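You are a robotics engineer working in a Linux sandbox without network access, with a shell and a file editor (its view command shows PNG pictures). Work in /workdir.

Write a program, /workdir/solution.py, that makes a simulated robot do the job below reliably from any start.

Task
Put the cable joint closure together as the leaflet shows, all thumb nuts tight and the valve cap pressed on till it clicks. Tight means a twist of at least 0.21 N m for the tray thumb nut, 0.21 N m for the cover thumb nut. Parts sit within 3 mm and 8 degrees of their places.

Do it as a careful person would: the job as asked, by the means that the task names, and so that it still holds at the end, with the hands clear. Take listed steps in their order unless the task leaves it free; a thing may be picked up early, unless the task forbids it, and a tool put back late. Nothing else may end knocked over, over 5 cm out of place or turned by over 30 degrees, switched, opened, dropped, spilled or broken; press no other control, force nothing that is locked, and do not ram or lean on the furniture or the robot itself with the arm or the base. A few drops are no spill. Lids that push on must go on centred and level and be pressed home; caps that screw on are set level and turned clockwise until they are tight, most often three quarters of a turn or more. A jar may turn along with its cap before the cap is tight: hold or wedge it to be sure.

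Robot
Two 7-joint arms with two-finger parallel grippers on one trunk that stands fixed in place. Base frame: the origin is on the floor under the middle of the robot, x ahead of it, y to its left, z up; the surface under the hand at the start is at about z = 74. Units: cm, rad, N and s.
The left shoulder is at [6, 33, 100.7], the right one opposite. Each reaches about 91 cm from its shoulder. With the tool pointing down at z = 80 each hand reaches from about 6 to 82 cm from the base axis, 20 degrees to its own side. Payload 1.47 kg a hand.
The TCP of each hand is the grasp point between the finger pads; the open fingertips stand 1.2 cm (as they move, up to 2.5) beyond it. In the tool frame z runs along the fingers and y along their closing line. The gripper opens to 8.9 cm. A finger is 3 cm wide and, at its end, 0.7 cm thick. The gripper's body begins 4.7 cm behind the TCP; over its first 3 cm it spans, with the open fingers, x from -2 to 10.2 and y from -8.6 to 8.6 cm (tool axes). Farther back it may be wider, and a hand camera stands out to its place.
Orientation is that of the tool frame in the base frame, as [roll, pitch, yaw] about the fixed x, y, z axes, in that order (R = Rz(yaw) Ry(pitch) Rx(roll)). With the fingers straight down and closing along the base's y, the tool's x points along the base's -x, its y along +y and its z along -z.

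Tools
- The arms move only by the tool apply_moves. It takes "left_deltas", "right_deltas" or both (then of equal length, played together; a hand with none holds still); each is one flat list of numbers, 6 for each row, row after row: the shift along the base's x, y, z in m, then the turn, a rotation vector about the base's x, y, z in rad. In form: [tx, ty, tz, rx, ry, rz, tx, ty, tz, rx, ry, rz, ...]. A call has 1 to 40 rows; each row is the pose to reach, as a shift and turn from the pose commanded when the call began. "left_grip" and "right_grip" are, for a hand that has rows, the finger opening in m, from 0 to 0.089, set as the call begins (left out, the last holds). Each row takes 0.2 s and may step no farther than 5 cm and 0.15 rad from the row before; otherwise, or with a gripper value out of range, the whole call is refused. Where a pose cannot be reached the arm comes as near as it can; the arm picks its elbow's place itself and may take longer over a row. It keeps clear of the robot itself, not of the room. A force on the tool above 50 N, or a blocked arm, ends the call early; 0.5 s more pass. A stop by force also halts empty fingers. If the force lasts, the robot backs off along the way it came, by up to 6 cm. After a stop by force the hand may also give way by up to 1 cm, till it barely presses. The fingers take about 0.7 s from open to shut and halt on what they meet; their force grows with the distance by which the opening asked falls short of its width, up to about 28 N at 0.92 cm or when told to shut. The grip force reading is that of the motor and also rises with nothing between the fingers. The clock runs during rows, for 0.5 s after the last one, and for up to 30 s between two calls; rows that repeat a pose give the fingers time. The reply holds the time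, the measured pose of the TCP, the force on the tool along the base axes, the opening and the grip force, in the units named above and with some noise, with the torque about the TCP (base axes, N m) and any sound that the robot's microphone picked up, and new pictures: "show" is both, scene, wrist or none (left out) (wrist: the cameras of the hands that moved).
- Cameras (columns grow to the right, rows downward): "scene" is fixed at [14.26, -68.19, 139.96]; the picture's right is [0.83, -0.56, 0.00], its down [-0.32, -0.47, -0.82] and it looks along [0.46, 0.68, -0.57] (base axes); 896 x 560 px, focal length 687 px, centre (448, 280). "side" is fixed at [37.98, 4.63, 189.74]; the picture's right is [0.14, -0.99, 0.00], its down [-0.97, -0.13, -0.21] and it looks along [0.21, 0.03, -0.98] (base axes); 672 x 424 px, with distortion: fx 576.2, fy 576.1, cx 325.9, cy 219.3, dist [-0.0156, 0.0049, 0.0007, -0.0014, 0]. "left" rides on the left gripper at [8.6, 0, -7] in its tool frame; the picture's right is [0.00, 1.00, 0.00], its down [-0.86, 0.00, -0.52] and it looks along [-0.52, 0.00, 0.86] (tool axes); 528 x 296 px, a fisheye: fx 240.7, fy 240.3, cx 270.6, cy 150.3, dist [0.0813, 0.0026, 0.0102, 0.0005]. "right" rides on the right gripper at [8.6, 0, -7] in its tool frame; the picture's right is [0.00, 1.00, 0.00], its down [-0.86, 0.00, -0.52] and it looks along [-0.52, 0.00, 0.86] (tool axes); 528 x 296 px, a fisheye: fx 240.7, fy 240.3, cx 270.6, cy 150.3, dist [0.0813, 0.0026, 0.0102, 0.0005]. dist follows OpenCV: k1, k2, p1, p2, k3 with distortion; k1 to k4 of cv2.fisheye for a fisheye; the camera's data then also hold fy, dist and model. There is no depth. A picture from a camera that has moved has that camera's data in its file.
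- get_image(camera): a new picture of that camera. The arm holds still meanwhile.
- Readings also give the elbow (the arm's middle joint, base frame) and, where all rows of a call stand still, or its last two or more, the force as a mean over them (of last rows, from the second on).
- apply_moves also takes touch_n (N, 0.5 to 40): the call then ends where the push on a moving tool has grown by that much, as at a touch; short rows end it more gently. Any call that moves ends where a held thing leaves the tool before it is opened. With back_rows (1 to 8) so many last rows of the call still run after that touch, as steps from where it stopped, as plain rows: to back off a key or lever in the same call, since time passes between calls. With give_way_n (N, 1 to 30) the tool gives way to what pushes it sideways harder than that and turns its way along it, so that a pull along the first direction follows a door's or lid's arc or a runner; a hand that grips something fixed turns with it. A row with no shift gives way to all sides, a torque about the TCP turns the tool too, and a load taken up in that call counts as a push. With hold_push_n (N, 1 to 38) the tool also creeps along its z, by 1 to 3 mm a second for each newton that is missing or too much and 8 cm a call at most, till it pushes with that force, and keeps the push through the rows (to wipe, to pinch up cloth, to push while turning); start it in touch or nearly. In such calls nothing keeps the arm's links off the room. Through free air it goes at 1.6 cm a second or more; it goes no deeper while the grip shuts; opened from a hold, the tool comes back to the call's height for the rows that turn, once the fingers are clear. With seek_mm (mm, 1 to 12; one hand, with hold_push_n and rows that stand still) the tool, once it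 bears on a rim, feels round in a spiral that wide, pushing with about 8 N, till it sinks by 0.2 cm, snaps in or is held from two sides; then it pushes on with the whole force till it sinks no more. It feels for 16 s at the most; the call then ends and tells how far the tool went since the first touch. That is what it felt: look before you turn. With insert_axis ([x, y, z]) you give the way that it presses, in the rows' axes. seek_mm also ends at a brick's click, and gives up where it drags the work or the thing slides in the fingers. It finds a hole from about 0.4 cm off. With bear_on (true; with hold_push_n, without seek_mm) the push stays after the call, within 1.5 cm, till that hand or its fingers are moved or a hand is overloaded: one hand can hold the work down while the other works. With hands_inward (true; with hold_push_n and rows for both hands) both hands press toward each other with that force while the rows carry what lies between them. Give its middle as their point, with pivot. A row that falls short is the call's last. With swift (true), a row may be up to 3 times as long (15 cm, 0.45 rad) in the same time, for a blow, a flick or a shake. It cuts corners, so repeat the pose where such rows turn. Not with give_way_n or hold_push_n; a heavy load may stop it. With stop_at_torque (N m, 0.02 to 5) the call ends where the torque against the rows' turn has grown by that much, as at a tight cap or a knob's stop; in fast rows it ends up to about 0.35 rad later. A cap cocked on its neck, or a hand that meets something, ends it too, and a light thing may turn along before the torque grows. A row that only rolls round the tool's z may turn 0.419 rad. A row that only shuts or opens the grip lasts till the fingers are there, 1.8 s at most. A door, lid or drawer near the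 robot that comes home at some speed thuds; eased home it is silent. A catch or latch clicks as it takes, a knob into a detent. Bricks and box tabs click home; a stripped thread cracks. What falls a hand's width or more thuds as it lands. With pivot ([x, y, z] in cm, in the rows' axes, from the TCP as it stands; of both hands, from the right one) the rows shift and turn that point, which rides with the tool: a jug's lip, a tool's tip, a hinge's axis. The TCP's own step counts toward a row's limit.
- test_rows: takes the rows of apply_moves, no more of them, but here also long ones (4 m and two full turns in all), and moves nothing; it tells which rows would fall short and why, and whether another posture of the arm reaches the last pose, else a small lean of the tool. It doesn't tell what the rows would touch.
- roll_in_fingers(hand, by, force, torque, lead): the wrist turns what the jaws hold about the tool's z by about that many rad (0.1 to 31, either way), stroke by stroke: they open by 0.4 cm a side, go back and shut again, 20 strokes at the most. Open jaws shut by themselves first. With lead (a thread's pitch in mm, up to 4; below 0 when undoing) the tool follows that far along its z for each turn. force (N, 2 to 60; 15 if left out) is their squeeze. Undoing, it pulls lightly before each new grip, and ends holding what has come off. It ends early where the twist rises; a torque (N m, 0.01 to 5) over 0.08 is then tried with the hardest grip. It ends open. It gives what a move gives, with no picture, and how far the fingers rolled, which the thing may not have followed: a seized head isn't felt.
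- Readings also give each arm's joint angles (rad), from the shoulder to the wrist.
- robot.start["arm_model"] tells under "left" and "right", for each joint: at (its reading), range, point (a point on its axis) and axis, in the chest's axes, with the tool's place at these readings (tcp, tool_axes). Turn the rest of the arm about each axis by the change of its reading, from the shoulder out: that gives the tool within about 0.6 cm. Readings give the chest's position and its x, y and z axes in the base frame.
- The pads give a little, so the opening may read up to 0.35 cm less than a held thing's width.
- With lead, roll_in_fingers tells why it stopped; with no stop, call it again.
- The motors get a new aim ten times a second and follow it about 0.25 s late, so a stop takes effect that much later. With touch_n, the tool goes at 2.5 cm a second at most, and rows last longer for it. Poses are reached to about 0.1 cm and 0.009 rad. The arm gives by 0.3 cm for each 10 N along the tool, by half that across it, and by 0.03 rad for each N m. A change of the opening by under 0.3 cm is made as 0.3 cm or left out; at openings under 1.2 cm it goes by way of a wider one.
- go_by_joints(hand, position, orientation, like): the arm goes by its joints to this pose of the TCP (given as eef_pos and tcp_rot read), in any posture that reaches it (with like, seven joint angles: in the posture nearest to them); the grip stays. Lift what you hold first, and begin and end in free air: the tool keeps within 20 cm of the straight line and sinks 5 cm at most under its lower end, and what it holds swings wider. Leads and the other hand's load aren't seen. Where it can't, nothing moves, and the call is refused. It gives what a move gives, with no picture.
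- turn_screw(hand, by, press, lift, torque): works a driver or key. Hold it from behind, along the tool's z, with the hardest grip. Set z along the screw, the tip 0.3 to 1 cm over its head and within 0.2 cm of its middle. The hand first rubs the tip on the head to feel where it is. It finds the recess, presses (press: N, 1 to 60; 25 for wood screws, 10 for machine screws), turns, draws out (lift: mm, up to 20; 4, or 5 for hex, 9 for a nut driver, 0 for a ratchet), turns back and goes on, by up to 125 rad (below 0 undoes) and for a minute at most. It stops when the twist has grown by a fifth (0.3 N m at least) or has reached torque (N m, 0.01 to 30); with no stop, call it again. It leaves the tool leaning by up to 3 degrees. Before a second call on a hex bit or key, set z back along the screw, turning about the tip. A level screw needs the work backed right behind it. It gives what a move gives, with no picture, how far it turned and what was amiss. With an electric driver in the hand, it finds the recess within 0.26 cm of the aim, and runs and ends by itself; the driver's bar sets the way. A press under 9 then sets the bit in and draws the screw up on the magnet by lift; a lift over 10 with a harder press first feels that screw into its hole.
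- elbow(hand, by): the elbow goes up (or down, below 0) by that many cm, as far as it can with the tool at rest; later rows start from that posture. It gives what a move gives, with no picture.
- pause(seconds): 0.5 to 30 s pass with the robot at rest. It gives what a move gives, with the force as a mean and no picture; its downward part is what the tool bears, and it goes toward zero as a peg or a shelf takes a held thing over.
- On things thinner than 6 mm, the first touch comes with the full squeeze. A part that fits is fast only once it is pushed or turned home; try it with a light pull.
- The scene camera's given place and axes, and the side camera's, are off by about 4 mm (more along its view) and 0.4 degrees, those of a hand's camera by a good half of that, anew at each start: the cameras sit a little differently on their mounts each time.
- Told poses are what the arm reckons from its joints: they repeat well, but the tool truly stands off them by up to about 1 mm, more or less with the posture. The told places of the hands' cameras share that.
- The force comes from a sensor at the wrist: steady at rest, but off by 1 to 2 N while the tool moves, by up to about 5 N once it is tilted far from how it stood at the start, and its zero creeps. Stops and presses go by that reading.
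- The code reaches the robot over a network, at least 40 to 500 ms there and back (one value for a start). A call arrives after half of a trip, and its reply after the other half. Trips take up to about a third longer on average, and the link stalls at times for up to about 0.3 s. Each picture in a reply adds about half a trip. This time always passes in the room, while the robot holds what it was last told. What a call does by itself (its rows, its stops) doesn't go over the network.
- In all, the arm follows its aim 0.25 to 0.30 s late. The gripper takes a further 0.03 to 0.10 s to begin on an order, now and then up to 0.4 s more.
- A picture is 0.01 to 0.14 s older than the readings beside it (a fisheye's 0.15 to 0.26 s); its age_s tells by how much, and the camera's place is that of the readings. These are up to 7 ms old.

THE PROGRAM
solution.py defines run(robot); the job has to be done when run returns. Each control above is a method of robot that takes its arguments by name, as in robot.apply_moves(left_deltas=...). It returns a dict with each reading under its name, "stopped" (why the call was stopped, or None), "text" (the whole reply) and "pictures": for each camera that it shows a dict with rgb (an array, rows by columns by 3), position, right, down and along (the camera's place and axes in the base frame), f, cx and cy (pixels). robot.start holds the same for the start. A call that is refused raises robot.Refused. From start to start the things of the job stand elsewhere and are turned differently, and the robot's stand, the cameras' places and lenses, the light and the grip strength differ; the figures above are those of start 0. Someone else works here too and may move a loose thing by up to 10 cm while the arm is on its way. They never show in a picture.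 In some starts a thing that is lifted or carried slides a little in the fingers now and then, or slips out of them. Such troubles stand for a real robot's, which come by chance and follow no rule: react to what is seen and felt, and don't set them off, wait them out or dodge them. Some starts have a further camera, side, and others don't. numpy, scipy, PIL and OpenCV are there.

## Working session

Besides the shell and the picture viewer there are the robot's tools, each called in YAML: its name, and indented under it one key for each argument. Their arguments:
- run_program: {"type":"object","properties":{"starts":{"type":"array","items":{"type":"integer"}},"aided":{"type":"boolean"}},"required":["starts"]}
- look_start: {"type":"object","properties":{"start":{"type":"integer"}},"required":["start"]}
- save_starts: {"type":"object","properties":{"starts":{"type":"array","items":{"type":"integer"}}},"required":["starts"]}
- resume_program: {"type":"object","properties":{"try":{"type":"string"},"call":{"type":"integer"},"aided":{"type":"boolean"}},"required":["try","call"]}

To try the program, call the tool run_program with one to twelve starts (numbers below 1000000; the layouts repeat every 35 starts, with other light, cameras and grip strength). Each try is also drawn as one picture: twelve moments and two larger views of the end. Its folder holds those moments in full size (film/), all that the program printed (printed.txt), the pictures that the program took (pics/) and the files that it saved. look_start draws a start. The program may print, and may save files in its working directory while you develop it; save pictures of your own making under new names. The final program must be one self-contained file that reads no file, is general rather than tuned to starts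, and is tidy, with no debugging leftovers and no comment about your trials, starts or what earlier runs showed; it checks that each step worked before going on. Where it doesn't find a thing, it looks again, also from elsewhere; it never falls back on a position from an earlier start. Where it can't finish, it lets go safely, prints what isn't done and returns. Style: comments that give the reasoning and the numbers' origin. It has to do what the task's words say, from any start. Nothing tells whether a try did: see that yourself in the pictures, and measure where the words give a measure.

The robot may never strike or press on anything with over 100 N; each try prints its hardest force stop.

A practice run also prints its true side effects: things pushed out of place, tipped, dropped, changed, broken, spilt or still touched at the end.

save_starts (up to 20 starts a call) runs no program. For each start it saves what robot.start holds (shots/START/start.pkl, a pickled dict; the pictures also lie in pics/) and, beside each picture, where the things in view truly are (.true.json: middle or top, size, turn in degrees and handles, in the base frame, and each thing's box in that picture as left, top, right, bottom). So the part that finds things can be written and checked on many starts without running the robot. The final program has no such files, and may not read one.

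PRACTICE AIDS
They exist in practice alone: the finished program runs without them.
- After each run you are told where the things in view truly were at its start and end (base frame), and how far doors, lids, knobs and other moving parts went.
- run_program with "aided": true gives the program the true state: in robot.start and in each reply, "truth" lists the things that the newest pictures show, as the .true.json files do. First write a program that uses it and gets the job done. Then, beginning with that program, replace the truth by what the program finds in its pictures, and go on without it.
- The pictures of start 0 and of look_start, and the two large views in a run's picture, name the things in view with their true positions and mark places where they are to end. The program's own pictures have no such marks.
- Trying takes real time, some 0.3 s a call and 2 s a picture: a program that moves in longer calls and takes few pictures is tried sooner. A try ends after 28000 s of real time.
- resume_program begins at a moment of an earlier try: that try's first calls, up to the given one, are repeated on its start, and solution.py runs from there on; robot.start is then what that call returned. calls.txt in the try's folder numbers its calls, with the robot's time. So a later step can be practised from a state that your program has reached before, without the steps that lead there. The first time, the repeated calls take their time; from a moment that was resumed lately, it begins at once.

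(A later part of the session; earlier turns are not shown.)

```bash
cd /workdir; cat src/h_job.py
```

```text
# ------------------------------------------------------------------------------------------------
# The bench: what lies where, and getting about over it
# ------------------------------------------------------------------------------------------------

AREA = ((26, -72), (100, 64))   # the part of the bench that the two arms cover
# Large and vivid things come first: once found, they rule out false finds in and on them.
WANTED = {SHELL: 1, COVER: 1, BLUE_TRAY: 1, ORANGE_TRAY: 2, GREEN_TRAY: 1, LID: 1, LINK: 1,
          LEAFLET: 1, CARTRIDGE: 1, RED_SEAL: 2, COVER_NUT: 5, CAP: 1, GREY_SEAL: 2}


class Bench:
    """Keeps track of the things, and moves the hands between them."""

    def __init__(self, robot):
        self.robot, self.troubles = robot, (Setback, robot.Refused)
        self.arms = [Arm(robot, "left"), Arm(robot, "right")]
        self.things = []
        self.at_first = [], []              # the first views, and the parts as they lay in them
        # Searches take turns between two sets of places, so that a second one sees something new.
        self.lookouts = itertools.cycle([rectangle(both(12), both(8)),
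                                         [(-13, 0), (0, -13), (13, 0), (0, 13)]])
        self.clutter = np.zeros((0, 3))     # points of the bench where nothing may be stood

    def all(self, kind):
        return [thing for thing in self.things if thing.kind is kind]

    @property
    def shell(self):
        return self.all(SHELL)[0]

    def park(self, arm):
        rest = flat(44, 50 * arm.side, TABLE + 24) @ DOWN
        if gap(arm.aim, rest) > 2:
            self.travel(arm, rest, arm.move)

    def route(self, arm, goal):
        """Waypoints up, across and down; across bends toward the shoulder to miss the leaflet."""
        ends = [arm.within_reach(raised(tool, max(0, CRUISE - tool[2, 3]))) for tool in (arm.aim, goal)]
        hand = hand_points(WIDE_OPEN)[::3]
        for back in (0, 8, 16):
            bends = [nudged(end, (-back, 0, 0)) for end in ends if back and end[0, 3] > 60]
            waypoints = [ends[0], *bends, ends[1], goal]
            rooms = [clearance(carry(row, hand), solids(self.all(LEAFLET)))
                     for row in arm.path(waypoints, 4, 0.3)]
            if min(rooms) >= min(1.5, rooms[0], rooms[-1]):
                break
        return waypoints

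    def travel(self, arm, goal, go, **options):
        """Take a hand to a pose in free air, by the arm's move or look."""
        goal = arm.within_reach(goal)
        if not arm.holding:
            arm.straighten()
        try:
            return go(*self.route(arm, goal), step=6, swift=True, **options)
        except Slipped:
            raise
        except Setback:
            arm.unfold()    # the arm cannot get there from the posture it was in
            return go(*self.route(arm, goal), **options)

    def look_from(self, arm, tool, **options):
        """A view from this tool pose, once the other arm is out of the way."""
        for other in self.arms:
            if other is not arm:
                self.park(other)
        return self.travel(arm, tool, arm.look, **options)

    def look_down(self, arm, x, y, height):
        """A view from this place; leaning the tool by 0.45 rad points the camera nearly down."""
        tool = DOWN @ frame(turn=(0, 0.45, 0))
        tool[:3, 3] = (x, y, TABLE + height) - carry(tool, arm.camera.mount[:3, 3])
        return self.look_from(arm, tool, opening=None if arm.holding else WIDE_OPEN)

    def look_around(self, pose):
        """Four views of the surroundings of a pose, far enough apart to see behind the shell."""
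        x, y = np.clip(pose[:2, 3], (46, -50), (72, 50))
        return [self.look_down(self.nearest_arm(pose), x + dx, y + dy, 29)
                for dx, dy in next(self.lookouts)]

    def look_closely(self, thing, pose):
        """Views of a thing from three sides, as near as it and the things around it allow."""
        arm, shape, blockers = self.nearest_arm(pose), thing.kind.shape, solids(self.things, thing)
        above = np.r_[carry(pose, shape.middle)[:2], carry(pose, shape.points)[:, 2].max() + 3.5]
        hand, views = hand_points(WIDE_OPEN), []
        for yaw in (-2.1, 0, 2.1):
            tools = (arm.within_reach(raised(flat(*above, arm.bearing(pose) + yaw) @ DOWN, height))
                     for height in np.arange(shape.radius - 1, 30))
            tool = next((tool for tool in tools if clearance(carry(tool, hand), blockers) > 1.5), None)
            if tool is not None:
                views.append(self.look_from(arm, tool))
        return views

    def sweep(self, second=False):
        """Views of the whole bench; a second sweep is lower and looks from between the first's."""
        places = [(50, 41), (78, 41), (78, 13), (50, 13)]
        if second:
            places = [(42, 52), (64, 52), (82, 30), (64, 27), (74, 3), (56, 3), (38, 3), (40, 27)]
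        return [self.look_down(arm, x, y * arm.side, 27 if second else 36)
                for arm in self.arms for x, y in places]

    def circle_shell(self):
        """Views that differ only by a turn of the wrist: they show where the tool's true axis is."""
        views = []
        for arm in self.arms[::-1]:
            tool = flat(*self.shell.pose[:2, 3], CRUISE + 3, arm.bearing(self.shell.pose)) @ DOWN
            while arm.slack(tool) < 1:
                tool = tool @ flat(x=-0.5)
            views += [self.look_from(arm, tool @ flat(yaw=yaw)) for yaw in (-2.1, 0, 2.1)]
        return views

    def calibrate(self, views):
        """Find the shell and calibrate both cameras on it; returns the views, or None."""
        self.things = []
        if not self.gather(views, [SHELL], SEEN):
            return None
        shell, close = self.shell, self.circle_shell()
        score, pose = follow(SHELL.shape, shell.pose, close[-1:], [])
        note("still", score, pose)
        if score < SEEN:
            return None     # it was moved meanwhile
        for _ in range(2):
            for arm in self.arms:
                own = [view for view in views + close if view.camera is arm.camera]
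                shell.pose = calibrate(arm.camera, SHELL.shape, shell.pose,
                                       best_views(own, SHELL.shape, shell.pose, 6))
                note("calib", arm.hand, shell.pose, arm.camera.mount[:3, 3], arm.camera.centre, arm.camera.focal)
            note("ends", [round(float(edge_match(SHELL.shape, p, close, [])), 3) for p in likenesses(SHELL, shell.pose)])
            # Only the cartridge ring and the earth pins tell its ends apart.
            shell.pose = max(likenesses(SHELL, shell.pose),
                             key=lambda pose: edge_match(SHELL.shape, pose, close, []))
        shell.seat = np.eye(4)
        return views + close

    def gather(self, views, kinds, least):
        """Add those things of these kinds that are still missing; returns whether all are there."""
        for kind in kinds:
            missing, blockers = WANTED[kind] - len(self.all(kind)), solids(self.things)
            if missing:
                note("search", kind.name)
                found = search_bench(kind.shape, TABLE + kind.stand, views, blockers, AREA, missing)
                poses = distinct(kind.shape, found, blockers, least)
                self.things += [Thing(kind, pose) for pose in poses[:missing]]
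        return all(len(self.all(kind)) == WANTED[kind] for kind in kinds)

    def survey(self):
        """Find every part, looking again from elsewhere if one does not show."""
        views = (self.calibrate([arm.view(self.robot.start) for arm in self.arms] + self.sweep())
                 or self.calibrate(self.sweep(second=True)) or self.calibrate(self.sweep()))
        if not views:
            raise Setback("the shell is nowhere to be seen")
        if not self.gather(views, WANTED, SURE):
            again = self.sweep(second=True)
            views += again
            if not self.gather(again, WANTED, SURE):
                self.gather(views, WANTED, SEEN)
        for dull, vivid in DULLER.items():
            tones = {thing: vividness(vivid.shape, thing.pose, views, solids(self.things, thing))
                     for thing in self.all(vivid)}
            note("tones", np.array(list(tones.values()), float))
            if len(tones) == WANTED[vivid] or min(tones.values(), default=1) < VIVID:
                min(tones, key=tones.get).kind = dull
        self.at_first = views, solids(self.things)
        # All that is neither mat nor a part is clutter, and so is the rack under the lid.
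        points = grid(*(np.arange(low - 4, high, 1.5) for low, high in zip(*AREA)), [TABLE])
        self.clutter = points[(colour_share(points, "mat", views, []) < 0.15)
                              & (self.room(points, *self.all(LID)) > 1.5)]

    def room(self, points, *but):
        """How far each point is from the nearest known thing."""
        return np.min([shape.box_distance(carry(inverse(pose), points))
                       for shape, pose in solids(self.things, *but)], axis=0)

    def free_spot(self, thing, seat, arm):
        """A place on the bare mat with room for the hand, in easy reach of the arms concerned."""
        points = grid(np.arange(30, 72, 1.5), np.arange(-50, 50, 1.5), [TABLE + 0.5])
        room = np.minimum(self.room(points, thing), cKDTree(self.clutter).query(points)[0] + 1)
        room -= np.hypot(*thing.kind.shape.high[:2])
        cost = np.maximum(0, 6 - room) ** 2 + 0.02 * np.linalg.norm(points - thing.pose[:3, 3], axis=1)
        for user in (arm, self.nearest_arm(seat)):
            away = np.linalg.norm(points[:, :2] - user.shoulder[:2], axis=1)
            cost += 0.1 * np.maximum(0, abs(away - 51) - 11) ** 2
        return points[cost.argmin(), :2]

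    def nearest_arm(self, pose):
        return min(self.arms, key=lambda arm: np.linalg.norm(arm.shoulder - pose[:3, 3]))

    def track(self, thing, views, freedom=ON_BENCH):
        """Bring a thing's pose up to date; returns whether it is still about where it was."""
        blockers = solids(self.things, thing)
        score, pose = follow(thing.kind.shape, thing.pose, views, blockers, freedom)
        note("track", thing.kind.name, score, pose, pose[:3, 3] - thing.pose[:3, 3])
        if score > SEEN:
            thing.pose = pose
        return score > SEEN

    def track_work(self, view):
        """Measure the shell, or the cover once that hides it; returns whether it had stayed put."""
        work = [thing for thing in self.things if thing.seat is not None]
        base = next((thing for thing in work if thing.kind is COVER), self.shell)
        stayed = self.track(base, [view], NEAR_BENCH)
        if not stayed:
            blockers = solids(self.things, *work)
            found = search_bench(base.kind.shape, base.pose[2, 3], self.sweep(), blockers,
                                 surroundings(base.pose))
            poses = distinct(base.kind.shape, found, [], SEEN)
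            if not poses:
                raise Setback("the shell is nowhere to be seen")
            base.pose = min(likenesses(base.kind, poses[0]),
                            key=lambda pose: np.linalg.norm(turn_between(pose, base.pose)))
        origin = base.pose @ inverse(base.seat)
        for thing in work:
            thing.pose = origin @ thing.seat
        return stayed

    def find_again(self, thing):
        """Look for a thing that was moved or has fallen: at its last place, around it, all over."""
        last = landed(thing.kind.shape, thing.pose, solids(self.things, thing))
        if not (self.find_at(thing, last, [])
                or self.find_in(thing, self.look_around(last), surroundings(last))
                or self.find_in(thing, self.sweep(second=True), AREA)):
            raise Setback("it is nowhere to be seen")

    def find_in(self, thing, views, area):
        return any(self.find_at(thing, rough, views)
                   for rough in self.sightings(thing, views, area)[:4])

    def find_at(self, thing, rough, views):
        """Look closely at what may be a thing; returns whether it was."""
        kind, shape, blockers = thing.kind, thing.kind.shape, solids(self.things, thing)
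        close = best_views(self.look_closely(thing, rough) + views, shape, rough)
        score, pose = fit_fallen(shape, carry(rough, shape.heart), close, blockers, [rough])
        note("close", score, pose)
        if not distinct(shape, [(score, pose)], alike(shape, blockers), SURE):
            return False
        if kind in (DULLER.values() if vividness(shape, pose, close, blockers) < VIVID else DULLER):
            return False
        # The lid is a plain plate: whichever face is up is its top.
        thing.pose = rolled(shape, pose, 2 * (kind is LID and pose[2, 2] < 0))
        note("found again", kind.name, thing.pose)
        return True

    def sightings(self, thing, views, area):
        """Rough poses of what may be a thing, the likeliest first."""
        shape, blockers = thing.kind.shape, solids(self.things, thing)
        first_views, parts = self.at_first

        def is_new(spot):
            """Whether this is not something else of the same colour, that lay here all along."""
            points = spot + grid(*[np.linspace(-0.3, 0.3, 4) * shape.radius] * 2, [0])
            then, now = (colour_share(points, shape.colour, *seen).mean()
                         for seen in ((first_views, parts), (views, blockers)))
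            return then < 0.6 * now or clearance(spot[None], alike(shape, parts)) < 1.5

        spots = likely_spots(shape, views, blockers, area, TABLE + np.arange(0.8, 12, 0.8))
        found = [fit_fallen(shape, spot, views, blockers)
                 for spot in itertools.islice(filter(is_new, spots), 6)]
        upright = search_bench(shape, TABLE + thing.kind.stand, views, blockers, area)
        # As a last resort it may have stood there all along, and have been overlooked.
        found += [fit for fit in upright if area is AREA or is_new(carry(fit[1], shape.heart))]
        return distinct(shape, found, alike(shape, blockers), 0.35)


def alike(shape, blockers):
    """Those of the (shape, pose) pairs that could be taken for this shape."""
    return [other for other in blockers if other[0].colour == shape.colour]


def surroundings(pose):
    """The area in which a thing ends up that is moved by 10 cm, or falls and bounces."""
    return np.clip(pose[:2, 3] + [(-21, -21), (21, 21)], *AREA)


# ------------------------------------------------------------------------------------------------
# Fitting one part
# ------------------------------------------------------------------------------------------------

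PITCH = 0.1     # the studs are M6


class Step:
    """Takes one part to its seat, and deals with what goes wrong on the way."""

    def __init__(self, bench, kind, seat):
        self.bench, self.kind, self.seat = bench, kind, seat
< truncated lines 286-328 >
...e, self.release):
            if self.holding:
                with suppress(*self.bench.troubles):
                    let_go()
        raise Setback("the %s would not go to its place" % self.kind.name)

    def attempt(self):
        """One pick and one place; returns whether the part is now fitted."""
        if self.holding:
            self.put_aside()
        if self.lost:
            self.bench.find_again(self.thing)
        self.approach()
        self.take()
        if not self.plan.fits:
            # What is turned over may topple as it is let go, so it gets a good look afterwards.
            self.lost = tilt(self.thing.pose) > 0.3
            self.put_down()
            return False
        if not self.started():
            self.insert()
        done = self.tighten() if self.kind.twist else self.press()
        if not (self.looks_seated(self.release()) and done):
            raise Setback("it is not home yet")
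        return True

    def plan_for(self, thing):
        """Cost and plan of the best next move with a thing."""
        bench, kind, pose, seat = self.bench, self.kind, thing.pose, self.target
        blockers = solids(bench.things, thing)

        def tried(tool):
            return sum(gap(tool, other) < 1.5 and np.linalg.norm(turn_between(tool, other)) < 0.4
                       for other in self.failed)

        def best(options):
            options = [(cost + 3 * tried(pose @ plan.pick), plan) for cost, plan in options]
            return cheapest(options, pose, blockers)

        direct = best(fitting_options(bench.arms, kind, pose, seat))
        if direct[0] < 5:
            return direct
        cost, plan = best(option for arm in bench.arms for option in staging_options(
            arm, bench.arms, kind, pose, seat, bench.free_spot(thing, seat, arm), blockers))
        return min(direct, (cost + 2, plan), key=first)

    def approach(self):
        """Come up to the part, measuring it from 10 cm and again from just above it."""
        bench, thing = self.bench, self.thing
        just_found, self.lost = self.lost, True
        plan = self.plan_for(thing)[1]
        if plan is None:
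            raise Setback("no hand can get at it")
        self.plan, tool = plan, thing.pose @ plan.pick
        note("PLAN", self.kind.name, 0.0, plan.arm.hand, plan.fits, plan.air, thing.pose, thing.pose @ plan.grasp, plan.goal @ plan.grasp, plan.width, plan.goal)
        if self.kind is COVER and plan.fits:
            self.hover_until_work_seen()    # once it is held, the cover hides the shell
        self.failed.append(tool)            # until the part is in the fingers
        far = bench.look_from(self.arm, tool @ flat(z=-10), opening=plan.width + 2 * plan.air)
        # A part in a corner may hardly show from here; then the search's measure has to do.
        if bench.track(thing, [far]) or just_found:
            near = self.arm.look(thing.pose @ plan.pick @ flat(z=-3.2), step=2.5, touch_n=6)
            if bench.track(thing, [near]) and bench.track(thing, [far, near], NEAR_BENCH) or just_found:
                self.lost = False
                return
        raise Setback("it is not where it was")

    def take(self):
        """Bring the fingers round the part and close them."""
        arm, plan, tool = self.arm, self.plan, self.thing.pose @ self.plan.pick
        self.tare = arm.force[2]
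        arm.move(tool @ flat(z=-2.7), tool, step=0.5, touch_n=4)
        # The pads give by up to 0.35 cm.  Merely to be stood elsewhere, it may be held less well.
        leeway = 0.3 if plan.fits else 0.6
        if np.linalg.norm(arm.pose[:3, 3] - tool[:3, 3]) < leeway:
            arm.grip(0)
            note("gripped", arm.opening - plan.width, arm.pose[:3, 3] - tool[:3, 3])
            if -0.1 - leeway < arm.opening - plan.width < leeway and arm.opening > SHUT:
                # Closing centres the part between the fingers; along the other axes it stays put.
                plan.grasp = plan.grasp @ frame(carry(inverse(tool), arm.pose[:3, 3]) * (1, 0, 1))
                arm.holding = True
                self.failed.pop()
                return
            arm.grip(max(plan.width, arm.opening) + 2 * plan.air)
        self.lost = True
        arm.move(arm.within_reach(tool @ flat(z=-8)))
        raise Setback("the fingers did not close on it")

    def started(self):
        """Whether the held part is in its slot, or on its pins, posts or stud.

        To get this low beside them instead, it would have to be a centimetre or more off.
        """
        return gap(self.held, self.target) < 0.9 and self.height < self.kind.lead - 0.2

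    def lift(self):
        """Lift the part, unless it brings more along: the cover weighs 4 N, the rest under 1 N."""
        arm, start = self.arm, self.arm.aim
        on_work = SHELL.shape.box_distance(carry(inverse(self.bench.shell.pose), self.held[:3, 3])) < 2
        for height in (1.2, 4) if on_work else (4,):
            arm.move(arm.within_reach(raised(start, height)), step=1.5)
            note("load", self.tare - arm.force[2])
            if self.tare - arm.force[2] > (7 if self.kind is COVER else 3):
                arm.move(start, step=1)
                self.looks_seated(self.release())
                raise Setback("it is stuck")

    def hover(self):
        """Go to above the part's goal and look."""
        if self.holding and self.arm.pose[2, 3] < CRUISE - 1:
            self.lift()
        tool = self.plan.goal @ self.plan.grasp
        if self.plan.fits and self.kind.shape.radius > 5:
            # A tray hides the middle of the shell; from 2 cm farther on, two studs show beside it.
            tool[:2, 3] = self.plan.goal[:2, 3] + 2 * tool[:2, 0]
        return self.bench.look_from(self.arm, raised(tool, max(3, CRUISE - tool[2, 3])))

    def follow_work(self, view):
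        """Bring the shell's pose and the goal up to date; returns False if it had to be sought."""
        if self.kind is COVER and gap(self.thing.pose, self.target) < 8:
            return True     # the cover hides it
        relative = inverse(self.bench.shell.pose) @ self.plan.goal
        stayed = self.bench.track_work(view)
        self.plan.goal = self.bench.shell.pose @ relative
        return stayed

    def hover_until_work_seen(self):
        """Measure the work, and the part if it is held, from above its seat; returns the view."""
        for _ in range(3):
            view = self.hover()
            if self.holding and not self.measure_grasp(view):
                raise Setback("it has slid in the fingers")
            if self.follow_work(view):
                return view
        raise Setback("the shell is not where it was")

    def measure_grasp(self, view):
        """Correct the grasp from a view of the held part; returns whether it has stayed put."""
        arm, shape, held = self.arm, self.kind.shape, self.held
        if arm.opening < SHUT:
            raise Slipped
        if abs(arm.opening - self.plan.width) > 0.6:    # it has swung round
            self.plan.width, self.lost = arm.opening, True
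            return False
        # It can slide along the tool's x and z, and turn about its y.  From where the camera
        # is these look much alike, so the fit with all three is used only for a plain slide.
        level, free = (refine(shape, held, [view], [], freedom, (12, 8, 5, 3, 2), arm.pose[:3, :3])
                       for freedom in np.array([(0.2, 0, 0, 0, 0, 0), (0.2, 0.03, 0.2, 0, 0.1, 0)]))
        note("inhand", self.kind.name, ((level - held)[:3, 3] @ arm.pose[:3, :3])[0], (free - held)[:3, 3] @ arm.pose[:3, :3], (turn_between(held, free) @ arm.pose[:3, :3])[1], *[edge_match(shape, p, [view], []) for p in (held, level, free)])
        gain = edge_match(shape, free, [view], []) - edge_match(shape, level, [view], [])
        turned = np.linalg.norm(turn_between(held, free)) > 0.14
        steady = gap(level, held) < 0.3 and gain < (0.05 if turned else 0.25)
        self.thing.pose = nudged(held, 0.6 * (level - held)[:3, 3]) if steady else free
        self.plan.grasp = inverse(self.thing.pose) @ arm.pose
        return steady

    def put_aside(self):
        """Stand the held part on a free spot, to take it afresh."""
        bench, plan, blockers = self.bench, self.plan, solids(self.bench.things, self.thing)
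        if not plan.fits:
            bench.clutter = np.vstack([bench.clutter, plan.goal[:3, 3]])    # that spot was no good
        spot = bench.free_spot(self.thing, self.target, self.arm)
        goals = [stood_at(spot, yaw, plan.goal, self.kind, plan)[0] for yaw in CLOCK]
        plan.fits = False
        plan.goal = min(goals, key=lambda goal: self.arm.strain(goal @ plan.grasp)
                        + crowding(goal @ plan.grasp, plan.width + 2 * SNUG, blockers))
        self.put_down()

    def put_down(self):
        self.measure_grasp(self.hover())
        goal, tool = self.plan.goal, self.plan.goal @ self.plan.grasp
        if self.arm.feel(raised(tool, -0.5)) > 1.5:
            raise Setback("something lies where it was to be stood")
        self.release()
        self.thing.pose = raised(goal, TABLE - underside(self.kind.shape, goal))

    def release(self):
        """Open a little, draw the fingers out and look back at the part."""
        arm, self.thing.pose = self.arm, self.held
        arm.grip(self.plan.width + 2 * SNUG)
        arm.holding = False
        return arm.look(arm.within_reach(arm.aim @ flat(z=-7)), step=2.5)

    def insert(self):
        """Lower the part toward its seat, feeling round for the way in if it lands on a rim."""
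        arm, kind = self.arm, self.kind
        for _ in range(2):
            view, goal = self.hover_until_work_seen(), self.plan.goal
            if kind is COVER_NUT:
                # The cover has a millimetre of play on the studs, so the stud itself is the mark.
                goal = refine(STUD, goal, [view], solids([self.thing]),
                              np.array([0.1, 0.1, 0, 0, 0, 0]), (3, 2, 1.5))
                note("stud", goal[:3, 3] - self.plan.goal[:3, 3], edge_match(STUD, goal, [view], solids([self.thing])))
            tool = goal @ self.plan.grasp
            arm.move(raised(tool, kind.lead + 1.2), raised(tool, kind.lead + 0.8), step=2.5)
            arm.feel(raised(tool, -0.3))
            note("touch", kind.name, arm.pose[:3, 3] - tool[:3, 3])
            # A chamfer needs only a steady push.  The search comes last, for if the part
            # is in after all, it drags the shell about.
            for search in ({}, {"seek_mm": 3}):
                if not self.started():
                    arm.push(min(kind.push, 10), **search)
                    note("seek" if search else "push", kind.name, arm.pose[:3, 3] - tool[:3, 3])
            if self.started():
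                return
        raise Setback("it did not go in")

    def press(self):
        """Push the part home; returns whether it got there, and the cap with a click."""
        arm, push, replies = self.arm, self.kind.push, ""
        for _ in range(6):
            before = self.height
            replies += arm.push(push)["text"]
            note("pressed", self.kind.name, (self.held - self.target)[:3, 3], arm.force)
            if before - self.height < 0.1 or (self.height < 0.2 and arm.force[2] > 0.75 * push):
                break
        if self.kind is CAP:
            return "snap" in replies or "click" in replies
        return self.height < 0.3

    def tighten(self):
        """Run the nut down and twist it tight; returns whether the wrist felt enough twist."""
        arm, width = self.arm, self.plan.width
        arm.screw(arm.wound + WRIST_RANGE, step=0.3, hold_push_n=4)     # a push catches the thread
        place, lowest = arm.pose[:3, 3].copy(), arm.pose[2, 3] - self.height

        def wind_back(to):
            place[2] = max(place[2], lowest)
            arm.screw(min(arm.wound - to, -0.5), place - arm.aim[:3, 3], opening=width + 1.0)

        # It takes six turns, or seven strokes.  Half the grip is enough, and lets the nut run true.
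        for _ in range(12):
            wind_back(WRIST_RANGE)
            stroke = arm.wound + WRIST_RANGE
            place[2] -= PITCH * stroke / (2 * np.pi)
            if arm.screw(stroke, (0, 0, -PITCH * stroke / (2 * np.pi)), opening=width - 0.45,
                         anchored=True, stop_at_torque=0.1)["stopped"]:
                wind_back(1.0)
                if self.twist_tight():
                    return True
            if arm.opening < width - 0.3:
                raise Slipped
        return False

    def twist_tight(self):
        """Turn in small steps with the hardest grip, reading the twist at rest after each.

        It grows by about 0.4 N m a radian and a reading scatters by 0.04 N m, so two readings have
        to be a third above what is asked.  A weak grip slips round the nut before that; then three
        readings that are a tenth above have to do.
        """
        arm, asked = self.arm, self.kind.twist
        zero, twists = arm.torque[2], [0, 0]
        for _ in range(30):
            arm.screw(0.07, opening=0, anchored=True)
            twists.append(arm.torque[2] - zero)
            if sorted(twists)[-2] > 1.33 * asked:
                break
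        note("twist", np.array(twists[2:]))
        twists.sort()
        return twists[-2] > 1.33 * asked or twists[-3] > 1.1 * asked

    def looks_seated(self, view):
        """Whether the picture shows the part within the task's 3 mm and 8 degrees of its seat."""
        self.lost = True
        if not self.follow_work(view):
            return False
        goal, blockers = self.plan.goal, solids(self.bench.things, self.thing)
        # One view tells little about depth, but in its seat the part is free only in height.
        in_seat, as_left = (best_fit(self.kind.shape, [guess], [view], blockers,
                                     np.array([0.05, 0.05, 0.5, 0.01, 0.01, 0.02]))
                            for guess in (goal, self.thing.pose))
        score, pose = as_left if as_left[0] > in_seat[0] + 0.1 else in_seat
        note("seated", self.kind.name, score, carry(inverse(self.bench.shell.pose), pose[:3, 3]) - self.seat[:3, 3], turn_between(goal, pose))
        if score > SEEN:
            self.lost, self.thing.pose = False, pose
        turn = tilt(pose) if self.kind.shape.is_round else np.linalg.norm(turn_between(goal, pose))
        return score > SEEN and np.linalg.norm((pose - goal)[:3, 3]) < 0.3 and turn < np.radians(8)


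def run(robot):
    bench, todo = Bench(robot), list(STEPS)
    try:
        bench.survey()
        while todo:
            Step(bench, *todo[0]).run()
            todo.pop(0)
    except bench.troubles as trouble:
        print("Stopped: %s." % trouble)
        print("Not fitted: %s." % ", ".join(kind.name for kind, _ in todo))
    for arm in bench.arms:
        with suppress(*bench.troubles):
            bench.park(arm)
```

```bash
cd /workdir; sed -n 280,332p src/h_job.py; cat src/f_arm.py src/g_plan.py
```

```text
class Step:
    """Takes one part to its seat, and deals with what goes wrong on the way."""

    def __init__(self, bench, kind, seat):
        self.bench, self.kind, self.seat = bench, kind, seat
        self.thing = self.plan = None
        self.lost = False   # whether the part has to be looked for
        self.failed = []    # tool poses at which taking the part did not work
        self.tare = 0.0     # what the wrist's sensor read before the part was taken

    @property
    def arm(self):
        return self.plan.arm

    @property
    def holding(self):
        return self.plan is not None and self.arm.holding

    @property
    def target(self):
        return self.bench.shell.pose @ self.seat

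    @property
    def held(self):
        """Where the part is while it is in the fingers."""
        return self.arm.pose @ inverse(self.plan.grasp)

    @property
    def height(self):
        """How far the held part is above its seat."""
        return self.held[2, 3] - self.target[2, 3]

    def run(self):
        loose = [thing for thing in self.bench.all(self.kind) if thing.seat is None]
        if not loose:
            raise Setback("no %s is to be seen" % self.kind.name)
        self.thing = min(loose, key=lambda thing: self.plan_for(thing)[0])
        for _ in range(14):
            try:
                if self.attempt():
                    self.thing.seat, self.thing.pose = self.seat, self.target
                    return
            except self.bench.troubles as trouble:
                print("%s: %s" % (self.kind.name, trouble))
                note("SETBACK", self.kind.name, trouble)
                if isinstance(trouble, Slipped):
                    self.arm.holding, self.lost, self.thing.pose = False, True, self.held
        for let_go in (self.put_aside, self.release):
            if self.holding:
                with suppress(*self.bench.troubles):
                    let_go()
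        raise Setback("the %s would not go to its place" % self.kind.name)
# ------------------------------------------------------------------------------------------------
# Arms
# ------------------------------------------------------------------------------------------------

DOWN = frame(turn=(np.pi, 0, 0))    # fingers down, camera on the +x side
WRIST_RANGE = 2.7                   # the last joint stops at 3.05 rad either way
MAX_LEAN = 1.1                      # leaning farther brings the hand's body down on the bench
WIDE_OPEN, SHUT = 8.9, 0.1          # empty fingers read 0, and 0.25 or more on the lid's edge


class Setback(Exception):
    """Something went wrong that another attempt may mend."""


class Slipped(Setback):
    """The part is no longer between the fingers."""

    def __init__(self):
        super().__init__("it slipped out of the fingers")


def lean_and_yaw(tool):
    """A tool pose as a yaw of the downward tool, then a lean about a level axis."""
    lean = unit(np.array([tool[1, 2], -tool[0, 2], 0])) * (np.pi - tilt(tool))
    upright = frame(turn=-lean) @ tool
    return lean, np.arctan2(upright[1, 0], upright[0, 0])


class Arm:
    """One arm: its latest readings, what it can reach, and straight moves between poses."""

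    def __init__(self, robot, hand):
        self.robot, self.hand = robot, hand
        chest = frame(robot.start["chest position"])
        chest[:3, :3] = np.array(robot.start["chest axes"]).T
        self.shoulder = carry(chest, robot.start["arm_model"][hand]["point"][0])
        self.side = np.sign(self.shoulder[1])
        self.read(robot.start)
        self.aim = self.pose    # the commanded pose, from which all rows count
        self.camera = Camera(robot.start["pictures"][hand], self.pose)
        self.holding = False

    def read(self, reply):
        value = {key[len(self.hand) + 1:]: reply[key] for key in reply if key.startswith(self.hand)}
        self.pose = frame(value["eef_pos"], Rotation.from_euler("xyz", value["tcp_rot"]).as_rotvec())
        self.opening = value["width"]
        self.force = np.array(value["contact_force"])
        self.torque = np.array(value["wrist_torque"])
        self.joints = np.array(value["joint angles"])
        # How far the wrist is wound anticlockwise from having the camera away from the shoulder.
        self.wound = self.joints[6] * self.side
        return reply

    def view(self, reply):
        return View(reply["pictures"][self.hand]["rgb"], self.camera, self.pose, self.opening)

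    def bearing(self, tool):
        x, y = tool[:2, 3] - self.shoulder[:2]
        return np.arctan2(y, x)

    def slack(self, tool):
        """How much farther the arm could stretch.

        From the arm model: the wrist lies 24.7 cm behind the TCP and 7.6 cm off the tool's axis,
        and gets 64.9 cm from the shoulder; the last half centimetre is left unused.
        """
        x, y, z = carry(inverse(tool), self.shoulder)
        return 64.4 - np.hypot(z + 24.7, np.hypot(x, y) - 7.6)

    def outward(self, pose):
        """How much of a pose's z points away from the shoulder."""
        return pose[:2, 2] @ unit(pose[:2, 3] - self.shoulder[:2])

    def winding(self, tool):
        """How far the wrist would be wound with the tool in this pose."""
        return wrap(lean_and_yaw(tool)[1] - self.bearing(tool))

    def strain(self, tool):
        """A cost for holding the tool so, and for backing off from there: inf is impossible."""
        lean, wound, slack = np.pi - tilt(tool), abs(self.winding(tool)), self.slack(tool)
        if slack < 0 or lean > MAX_LEAN or wound > WRIST_RANGE:
            return np.inf
        # The nearer the hand, the steeper the forearm; a tool in line with it makes the wrist flip.
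        if not -0.55 < self.outward(tool) < 0.83 - 0.015 * slack:
            return np.inf
        # The wrist gets no nearer than 26 cm to its shoulder, and has to stay ahead of the other.
        if (self.slack(tool @ flat(z=-4)) < -0.5 or self.slack(tool @ flat(z=-10)) > 38
                or carry(tool, (0, 0, -35))[0] < 20):
            return np.inf
        across = max(0, -self.side * self.bearing(tool) - 0.6)
        return 1.8 * lean + 0.4 * lean ** 2 + 0.02 * wound ** 4 + 0.5 * np.exp(-slack / 2) + across

    def within_reach(self, tool):
        """The pose, leaned outward as far as it takes to get there."""
        axis = np.array([np.sin(self.bearing(tool)), -np.cos(self.bearing(tool)), 0])
        while self.slack(tool) < 0 and tilt(tool) > np.pi - MAX_LEAN:
            tool = nudged(tool, turn=0.02 * axis)
        return tool

    def path(self, waypoints, step, turn_step):
        """Row poses along straight lines; the wrist turns the way that avoids its end stop."""
        here, rows = self.aim, []
        lean, yaw = lean_and_yaw(here)
        unwrapped = self.bearing(here) + self.wound
        yaw = unwrapped + wrap(yaw - unwrapped)
        for there in waypoints:
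            new_lean, new_yaw = lean_and_yaw(there)
            nearest = yaw if abs(wrap(new_yaw - yaw)) < 0.3 else self.bearing(there)
            new_yaw = nearest + wrap(new_yaw - nearest)
            shift = there[:3, 3] - here[:3, 3]
            turn = abs(new_yaw - yaw) + np.linalg.norm(new_lean - lean)
            count = max(1, int(np.ceil(max(np.linalg.norm(shift) / step, turn / turn_step))))
            for t in np.arange(1, count + 1) / count:
                rows.append(frame(here[:3, 3] + t * shift, lean + t * (new_lean - lean))
                            @ flat(yaw=yaw + t * (new_yaw - yaw)) @ DOWN)
            here, lean, yaw = there, new_lean, new_yaw
        return rows

    def play(self, rows, opening=None, anchored=False, **options):
        """Send row poses, 40 to a call, and keep track of the commanded pose.

        No reply tells that pose, so after a stop or a push it is taken from the measured one,
        and put right by later moves unless the hand is then anchored to something fixed.
        """
        if opening is not None:
            options[self.hand + "_grip"] = float(np.clip(opening, 0, WIDE_OPEN)) / 100
        for start in range(0, len(rows), 40):
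            some = rows[start:start + 40]
            deltas = [np.r_[(row[:3, 3] - self.aim[:3, 3]) / 100, turn_between(self.aim, row)]
                      for row in some]
            options[self.hand + "_deltas"] = np.concatenate(deltas).tolist()
            reply = self.read(self.robot.apply_moves(**options))
            if reply["stopped"] or "hold_push_n" in options:
                self.aim = self.pose
                if "left the tool" in (reply["stopped"] or ""):
                    raise Slipped
                break
            miss, twist = self.pose[:3, 3] - some[-1][:3, 3], turn_between(some[-1], self.pose)
            error = max(np.linalg.norm(miss), 10 * np.linalg.norm(twist))
            # A miss of under 1.5 mm is mostly the arm's own play; a larger one is in the count.
            trust = 0 if anchored else 0.3 if error < 0.15 else 1
            self.aim = nudged(some[-1], trust * miss, trust * twist)
            if error > 2.5:     # a hard push leaves up to 1.6 cm in the count
                raise Setback("the %s arm fell short" % self.hand)
        return reply

    def move(self, *waypoints, step=4.5, **options):
        """Go through the waypoints in rows just inside the limits of 5 cm and 0.15 rad."""
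        return self.play(self.path(waypoints, step, 0.3 if "swift" in options else 0.14), **options)

    def feel(self, goal, force=4.0, step=0.45):
        """Move gently toward a pose; returns how far short of it the tool met something."""
        stopped = self.move(goal, step=step, touch_n=force)["stopped"]
        return np.linalg.norm(self.pose[:3, 3] - goal[:3, 3]) if stopped else 0.0

    def push(self, force, **options):
        """Press straight down for 1.6 s."""
        return self.play([self.aim] * 8, hold_push_n=force, insert_axis=[0, 0, -1], **options)

    def grip(self, opening):
        return self.move(self.aim, opening=opening)

    def look(self, *waypoints, **options):
        """Move, then take a picture.  Two still rows cover the picture's age and the arm's lag."""
        reply = self.move(*waypoints, waypoints[-1], waypoints[-1], show="wrist", **options)
        if reply["stopped"]:
            raise Setback("the %s hand met something" % self.hand)
        return self.view(reply)

    def screw(self, angle, shift=(0, 0, 0), step=0.41, **options):
        """Turn clockwise about the tool's axis; the first, still row lets the fingers finish."""
        shares = np.linspace(0, 1, int(np.ceil(abs(angle) / step)) + 1)
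        rows = [nudged(self.aim @ flat(yaw=t * angle), t * np.array(shift)) for t in shares]
        return self.play(rows, **options)

    def straighten(self):
        """Bring the elbow back up.  Left to itself it drifts aside until a joint meets its stop."""
        if max(abs(self.joints[[2, 4]])) > 1.8:
            self.unfold()
        elif abs(np.sin(self.joints[1]) * np.sin(self.joints[2])) > 0.3:
            self.read(self.robot.elbow(hand=self.hand, by=30))
            self.aim = self.pose

    def unfold(self):
        """Rise well clear of everything, then go by joints to the plain, elbow-up posture."""
        bearing, height = self.bearing(self.pose), TABLE + 26
        with suppress(Setback):
            self.move(self.within_reach(raised(self.aim, height - self.aim[2, 3])))
        place = self.shoulder[:2] + 48 * np.array([np.cos(bearing), np.sin(bearing)])
        self.read(self.robot.go_by_joints(
            hand=self.hand, position=[*place, height], orientation=[np.pi, 0, bearing],
            like=[-self.side * bearing, 0, 0, 1.6, 0, 1.5, 0]))
        self.aim = self.pose


# ------------------------------------------------------------------------------------------------
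# Choosing grasps
# ------------------------------------------------------------------------------------------------

CRUISE = TABLE + 15.0   # TCP height at which any held part clears the studs, and a nut the valve
TIP_MARGIN = 0.12       # fingertips stay this far above the bench
ROOMY, SNUG = 0.7, 0.3  # air between each finger and the part, before and after holding it
CLOCK = np.arange(12) * np.pi / 6
QUARTER_ROLL = (np.pi / 2, 0, 0)


@dataclass
class Plan:
    """How one arm takes a part, and where to."""
    pick: np.ndarray            # the tool's pose in the part's frame, as the fingers close
    grasp: np.ndarray           # the same once they have squared the part up between them
    width: float
    fits: bool                  # whether it goes to its seat, or only to a better place to take it
    arm: Arm = None
    goal: np.ndarray = None     # the part's pose at the end
    air: float = ROOMY


def hand_points(opening):
    """Points all over the hand and its camera's bracket, in the tool's frame."""
    points = []
    for low, high in [*gripper_shape(opening).boxes, np.array([(2, -3, -13), (11.5, 3, -5.2)])]:
        counts = np.ceil((high - low) / (0.6 if (high - low).max() < 4 else 1.3)).astype(int) + 1
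        block = grid(*map(np.linspace, low, high, counts))
        points.append(block[((block == low) | (block == high)).any(1)])
    return np.vstack(points)


def crowding(tool, opening, blockers):
    """A cost for how close the hand comes to other things, there and on the last 2 cm in."""
    points = hand_points(opening)
    if carry(tool, points[points[:, 2] < -4.6])[:, 2].min() < TABLE + 0.5:
        return np.inf
    room = clearance(carry(tool, np.vstack([points, points - (0, 0, 2)])), blockers)
    # The hand's model is on the large side, so a slight overlap is still worth a gentle try.
    return np.inf if room < -0.6 else max(0, 1.2 - room) ** 2 + (8 - 20 * room) * (room < 0)


def blindness(tool, blockers):
    """A cost for having other things between the camera and the part, on the last 3 cm in."""
    sight = np.linspace((8.6, 0, -10), (0.7, 0, 0), 15)
    return 2.0 * (clearance(carry(tool, sight), blockers) < 0.6)


def holds(kind, anyhow):
    """Cost, width and place in the part's frame of each way to hold it, and whether it will do
    for fitting.  The fingers close along the place's y."""
    shape, usual = kind.shape, kind.grips[0][1]
    is_tray = 6 < shape.high[0] < 8
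    # A tray that lies far off is taken by its near end, a part in a corner with the fingers' edges.
    offsets = (0, -2.5, 2.5, -5, 5) if is_tray else (0, -1, 1) if anyhow else (0,)
    for offset in offsets:
        cost = 0.02 * offset ** 2 if is_tray else abs(offset)
        for yaw, width in [(yaw, usual) for yaw in CLOCK / 2] if shape.is_round else kind.grips:
            place = flat(z=kind.tip + kind.bite, yaw=yaw) @ flat(offset)
            yield cost + 0.5 * (width != usual), width, place, width == usual
        # By top and underside; a tray then stands on edge, and is taken near that edge.
        for y in both(2.1) if is_tray else (0,):
            yield cost + 1, shape.high[2], frame((offset, y, shape.middle[2]), QUARTER_ROLL), False


def grasps(kind, pose, anyhow=False):
    """Costs and plans, as yet without arm or goal, of the ways to take a part that lies so.

    The hand may lean about the fingers' closing line.  If any grasp will do, it may also lean
    along that line, as far as both fingers still meet the part.
    """
    floor = max(TABLE + TIP_MARGIN, underside(kind.shape, pose) + min(kind.tip, TIP_MARGIN))
    skews = (0, -1, 1) if anyhow and not kind.shape.is_round else (0,)
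    for (cost, width, place, usual), flip, lean, skew in itertools.product(
            holds(kind, anyhow), (0, np.pi), np.arange(-12, 12) * np.pi / 12, skews):
        fits = usual and abs(lean) < (0.01 if kind.twist else 0.3) and not skew
        square = place @ flat(yaw=flip) @ frame(turn=(0, lean, 0)) @ DOWN
        askew = square @ frame(turn=(skew * min(0.4, 1.2 * kind.bite / width), 0, 0))
        tool = pose @ askew
        if tilt(tool) < np.pi - MAX_LEAN or not (fits or anyhow):
            continue
        # A leaning finger reaches lowest with one corner, so that corner is brought to the part.
        tool = tool @ frame((tool[2, 0], 0, kind.bite - finger_length(width)))
        corners = grid(both(1.5), both(width / 2 + 1), [finger_length(width)])
        rise = max(0, floor - carry(tool, corners)[:, 2].min())
        pick = inverse(pose) @ raised(tool, rise)
        if fits:
            pick = raised(pick, max(0, kind.tip - carry(pick, corners)[:, 2].min()))
        grasp = square @ inverse(askew) @ pick
        yield cost + 4 * abs(skew) + looseness(kind, grasp, width), Plan(pick, grasp, width, fits)


def looseness(kind, grasp, width):
    """A cost for having less than half a square centimetre (10 cells) of a pad on the part."""
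    xs, zs = np.linspace(-1.35, 1.35, 10), finger_length(width) - np.arange(0.1, 2, 1 / 6)
    cells = min((kind.shape.distance(carry(grasp, grid(xs, [y], zs))) < 0).sum()
                for y in both(width / 2 - 0.1))
    return max(0, 10 - cells) / 2 if cells > 2 else np.inf


def likenesses(kind, pose):
    """All poses in which the part sits the same as in this one."""
    return [pose @ flat(yaw=yaw) for yaw in (CLOCK if kind.shape.is_round else (0, np.pi))]


def cheapest(options, pose, blockers):
    """Cost and plan of the best of the (cost so far, plan) options, once crowding is counted."""
    best, taking = (np.inf, None), {}
    for cost, plan in sorted(options, key=first):
        if cost >= best[0]:
            break
        if id(plan.pick) not in taking:
            blind = blindness(pose @ plan.pick, blockers)
            taking[id(plan.pick)] = min(
                (crowding(pose @ plan.pick, plan.width + 2 * air, blockers) + blind + risk, air)
                for air, risk in ((ROOMY, 0), (SNUG, 0.7)))
        extra, plan.air = taking[id(plan.pick)]
        if cost + extra < best[0]:
            cost += extra + crowding(plan.goal @ plan.grasp, plan.width + 2 * SNUG, blockers)
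            best = min(best, (cost, plan), key=first)
    return best


def fitting_options(arms, kind, pose, seat):
    """Ways to take a part from where it lies straight to its seat."""
    for (cost, plan), arm in itertools.product(grasps(kind, pose), arms):
        taking = cost + arm.strain(pose @ plan.pick)
        for goal in likenesses(kind, seat) if np.isfinite(taking) else ():
            start, end = arm.winding(pose @ plan.pick), arm.winding(goal @ plan.grasp)
            # A nut needs room for a long first stroke, to catch the thread.
            if not kind.twist or end > 1.0:
                yield (taking + arm.strain(goal @ plan.grasp) + 0.05 * abs(end - start),
                       replace(plan, arm=arm, goal=goal))


def stood_at(spot, yaw, way_up, kind, plan):
    """A held part's pose when it, or else a fingertip, comes down on the bench; and its drop."""
    pose = nudged(way_up, np.r_[spot, 0] - way_up[:3, 3], (0, 0, yaw))
    corners = carry(pose @ plan.grasp, grid(both(1.5), [0], [finger_length(plan.width)]))
    bottom = underside(kind.shape, pose)
    drop = max(0, bottom - corners[:, 2].min() + TIP_MARGIN / 2)
    return raised(pose, TABLE - bottom + drop), drop


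def ways_up(kind, grasp):
    """The ways up in which a part that is held so can be stood."""
    closing = grasp[:3, 1]
    ways = [frame(turn=closing * quarters * np.pi / 2) for quarters in range(4)]
    if abs(closing[2]) > 0.5:
        # With a finger under it, it cannot be laid flat; but from 30 degrees a tray settles flat.
        ways = [frame(turn=QUARTER_ROLL) @ way for way in ways]
        ways += [frame(turn=(roll, 0, 0)) for roll in both(np.pi / 6) if kind.shape.radius > 5]
    return [way for way in ways if tilt(way @ grasp) > np.pi - MAX_LEAN]


def righting_cost(arms, spot, yaw, blockers):
    """How hard it is to get at a part that lies on this spot, with its foot pointing this way."""
    tool = flat(*spot, TABLE + 1.8, yaw) @ frame(turn=(0, -np.pi / 4, 0)) @ DOWN @ flat(z=-2)
    return min(7, min(arm.strain(tool) for arm in arms) + crowding(tool, 4, blockers))


def staging_options(arm, arms, kind, pose, seat, spot, blockers):
    """Ways for one arm to stand a part on a free spot from which it can be fitted.

    One that is upside down takes two such moves: the first lays it on its side.  One that lies in
    a corner may have to be carried out as it lies.
    """
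    fitting = [min([10, *map(first, fitting_options(arms, kind, flat(*spot, TABLE, yaw), seat))])
               for yaw in CLOCK[:1 if kind.shape.is_round else 6]]
    righting = [min(fitting) + righting_cost(arms, spot, yaw, blockers) for yaw in CLOCK]
    for cost, plan in grasps(kind, pose, anyhow=True):
        taking = cost + arm.strain(pose @ plan.pick)
        ways = ways_up(kind, plan.grasp) if np.isfinite(taking) else ()
        for way_up, (index, yaw) in itertools.product(ways, enumerate(CLOCK)):
            goal, drop = stood_at(spot, yaw, way_up, kind, plan)
            foot = round(np.arctan2(-goal[1, 2], -goal[0, 2]) / CLOCK[1])
            onward = righting[foot] if tilt(goal) > 1 else fitting[index % len(fitting)]
            yield (taking + arm.strain(goal @ plan.grasp) + 3 * drop + onward + 3.5 * tilt(goal),
                   replace(plan, arm=arm, goal=goal, fits=False))
```

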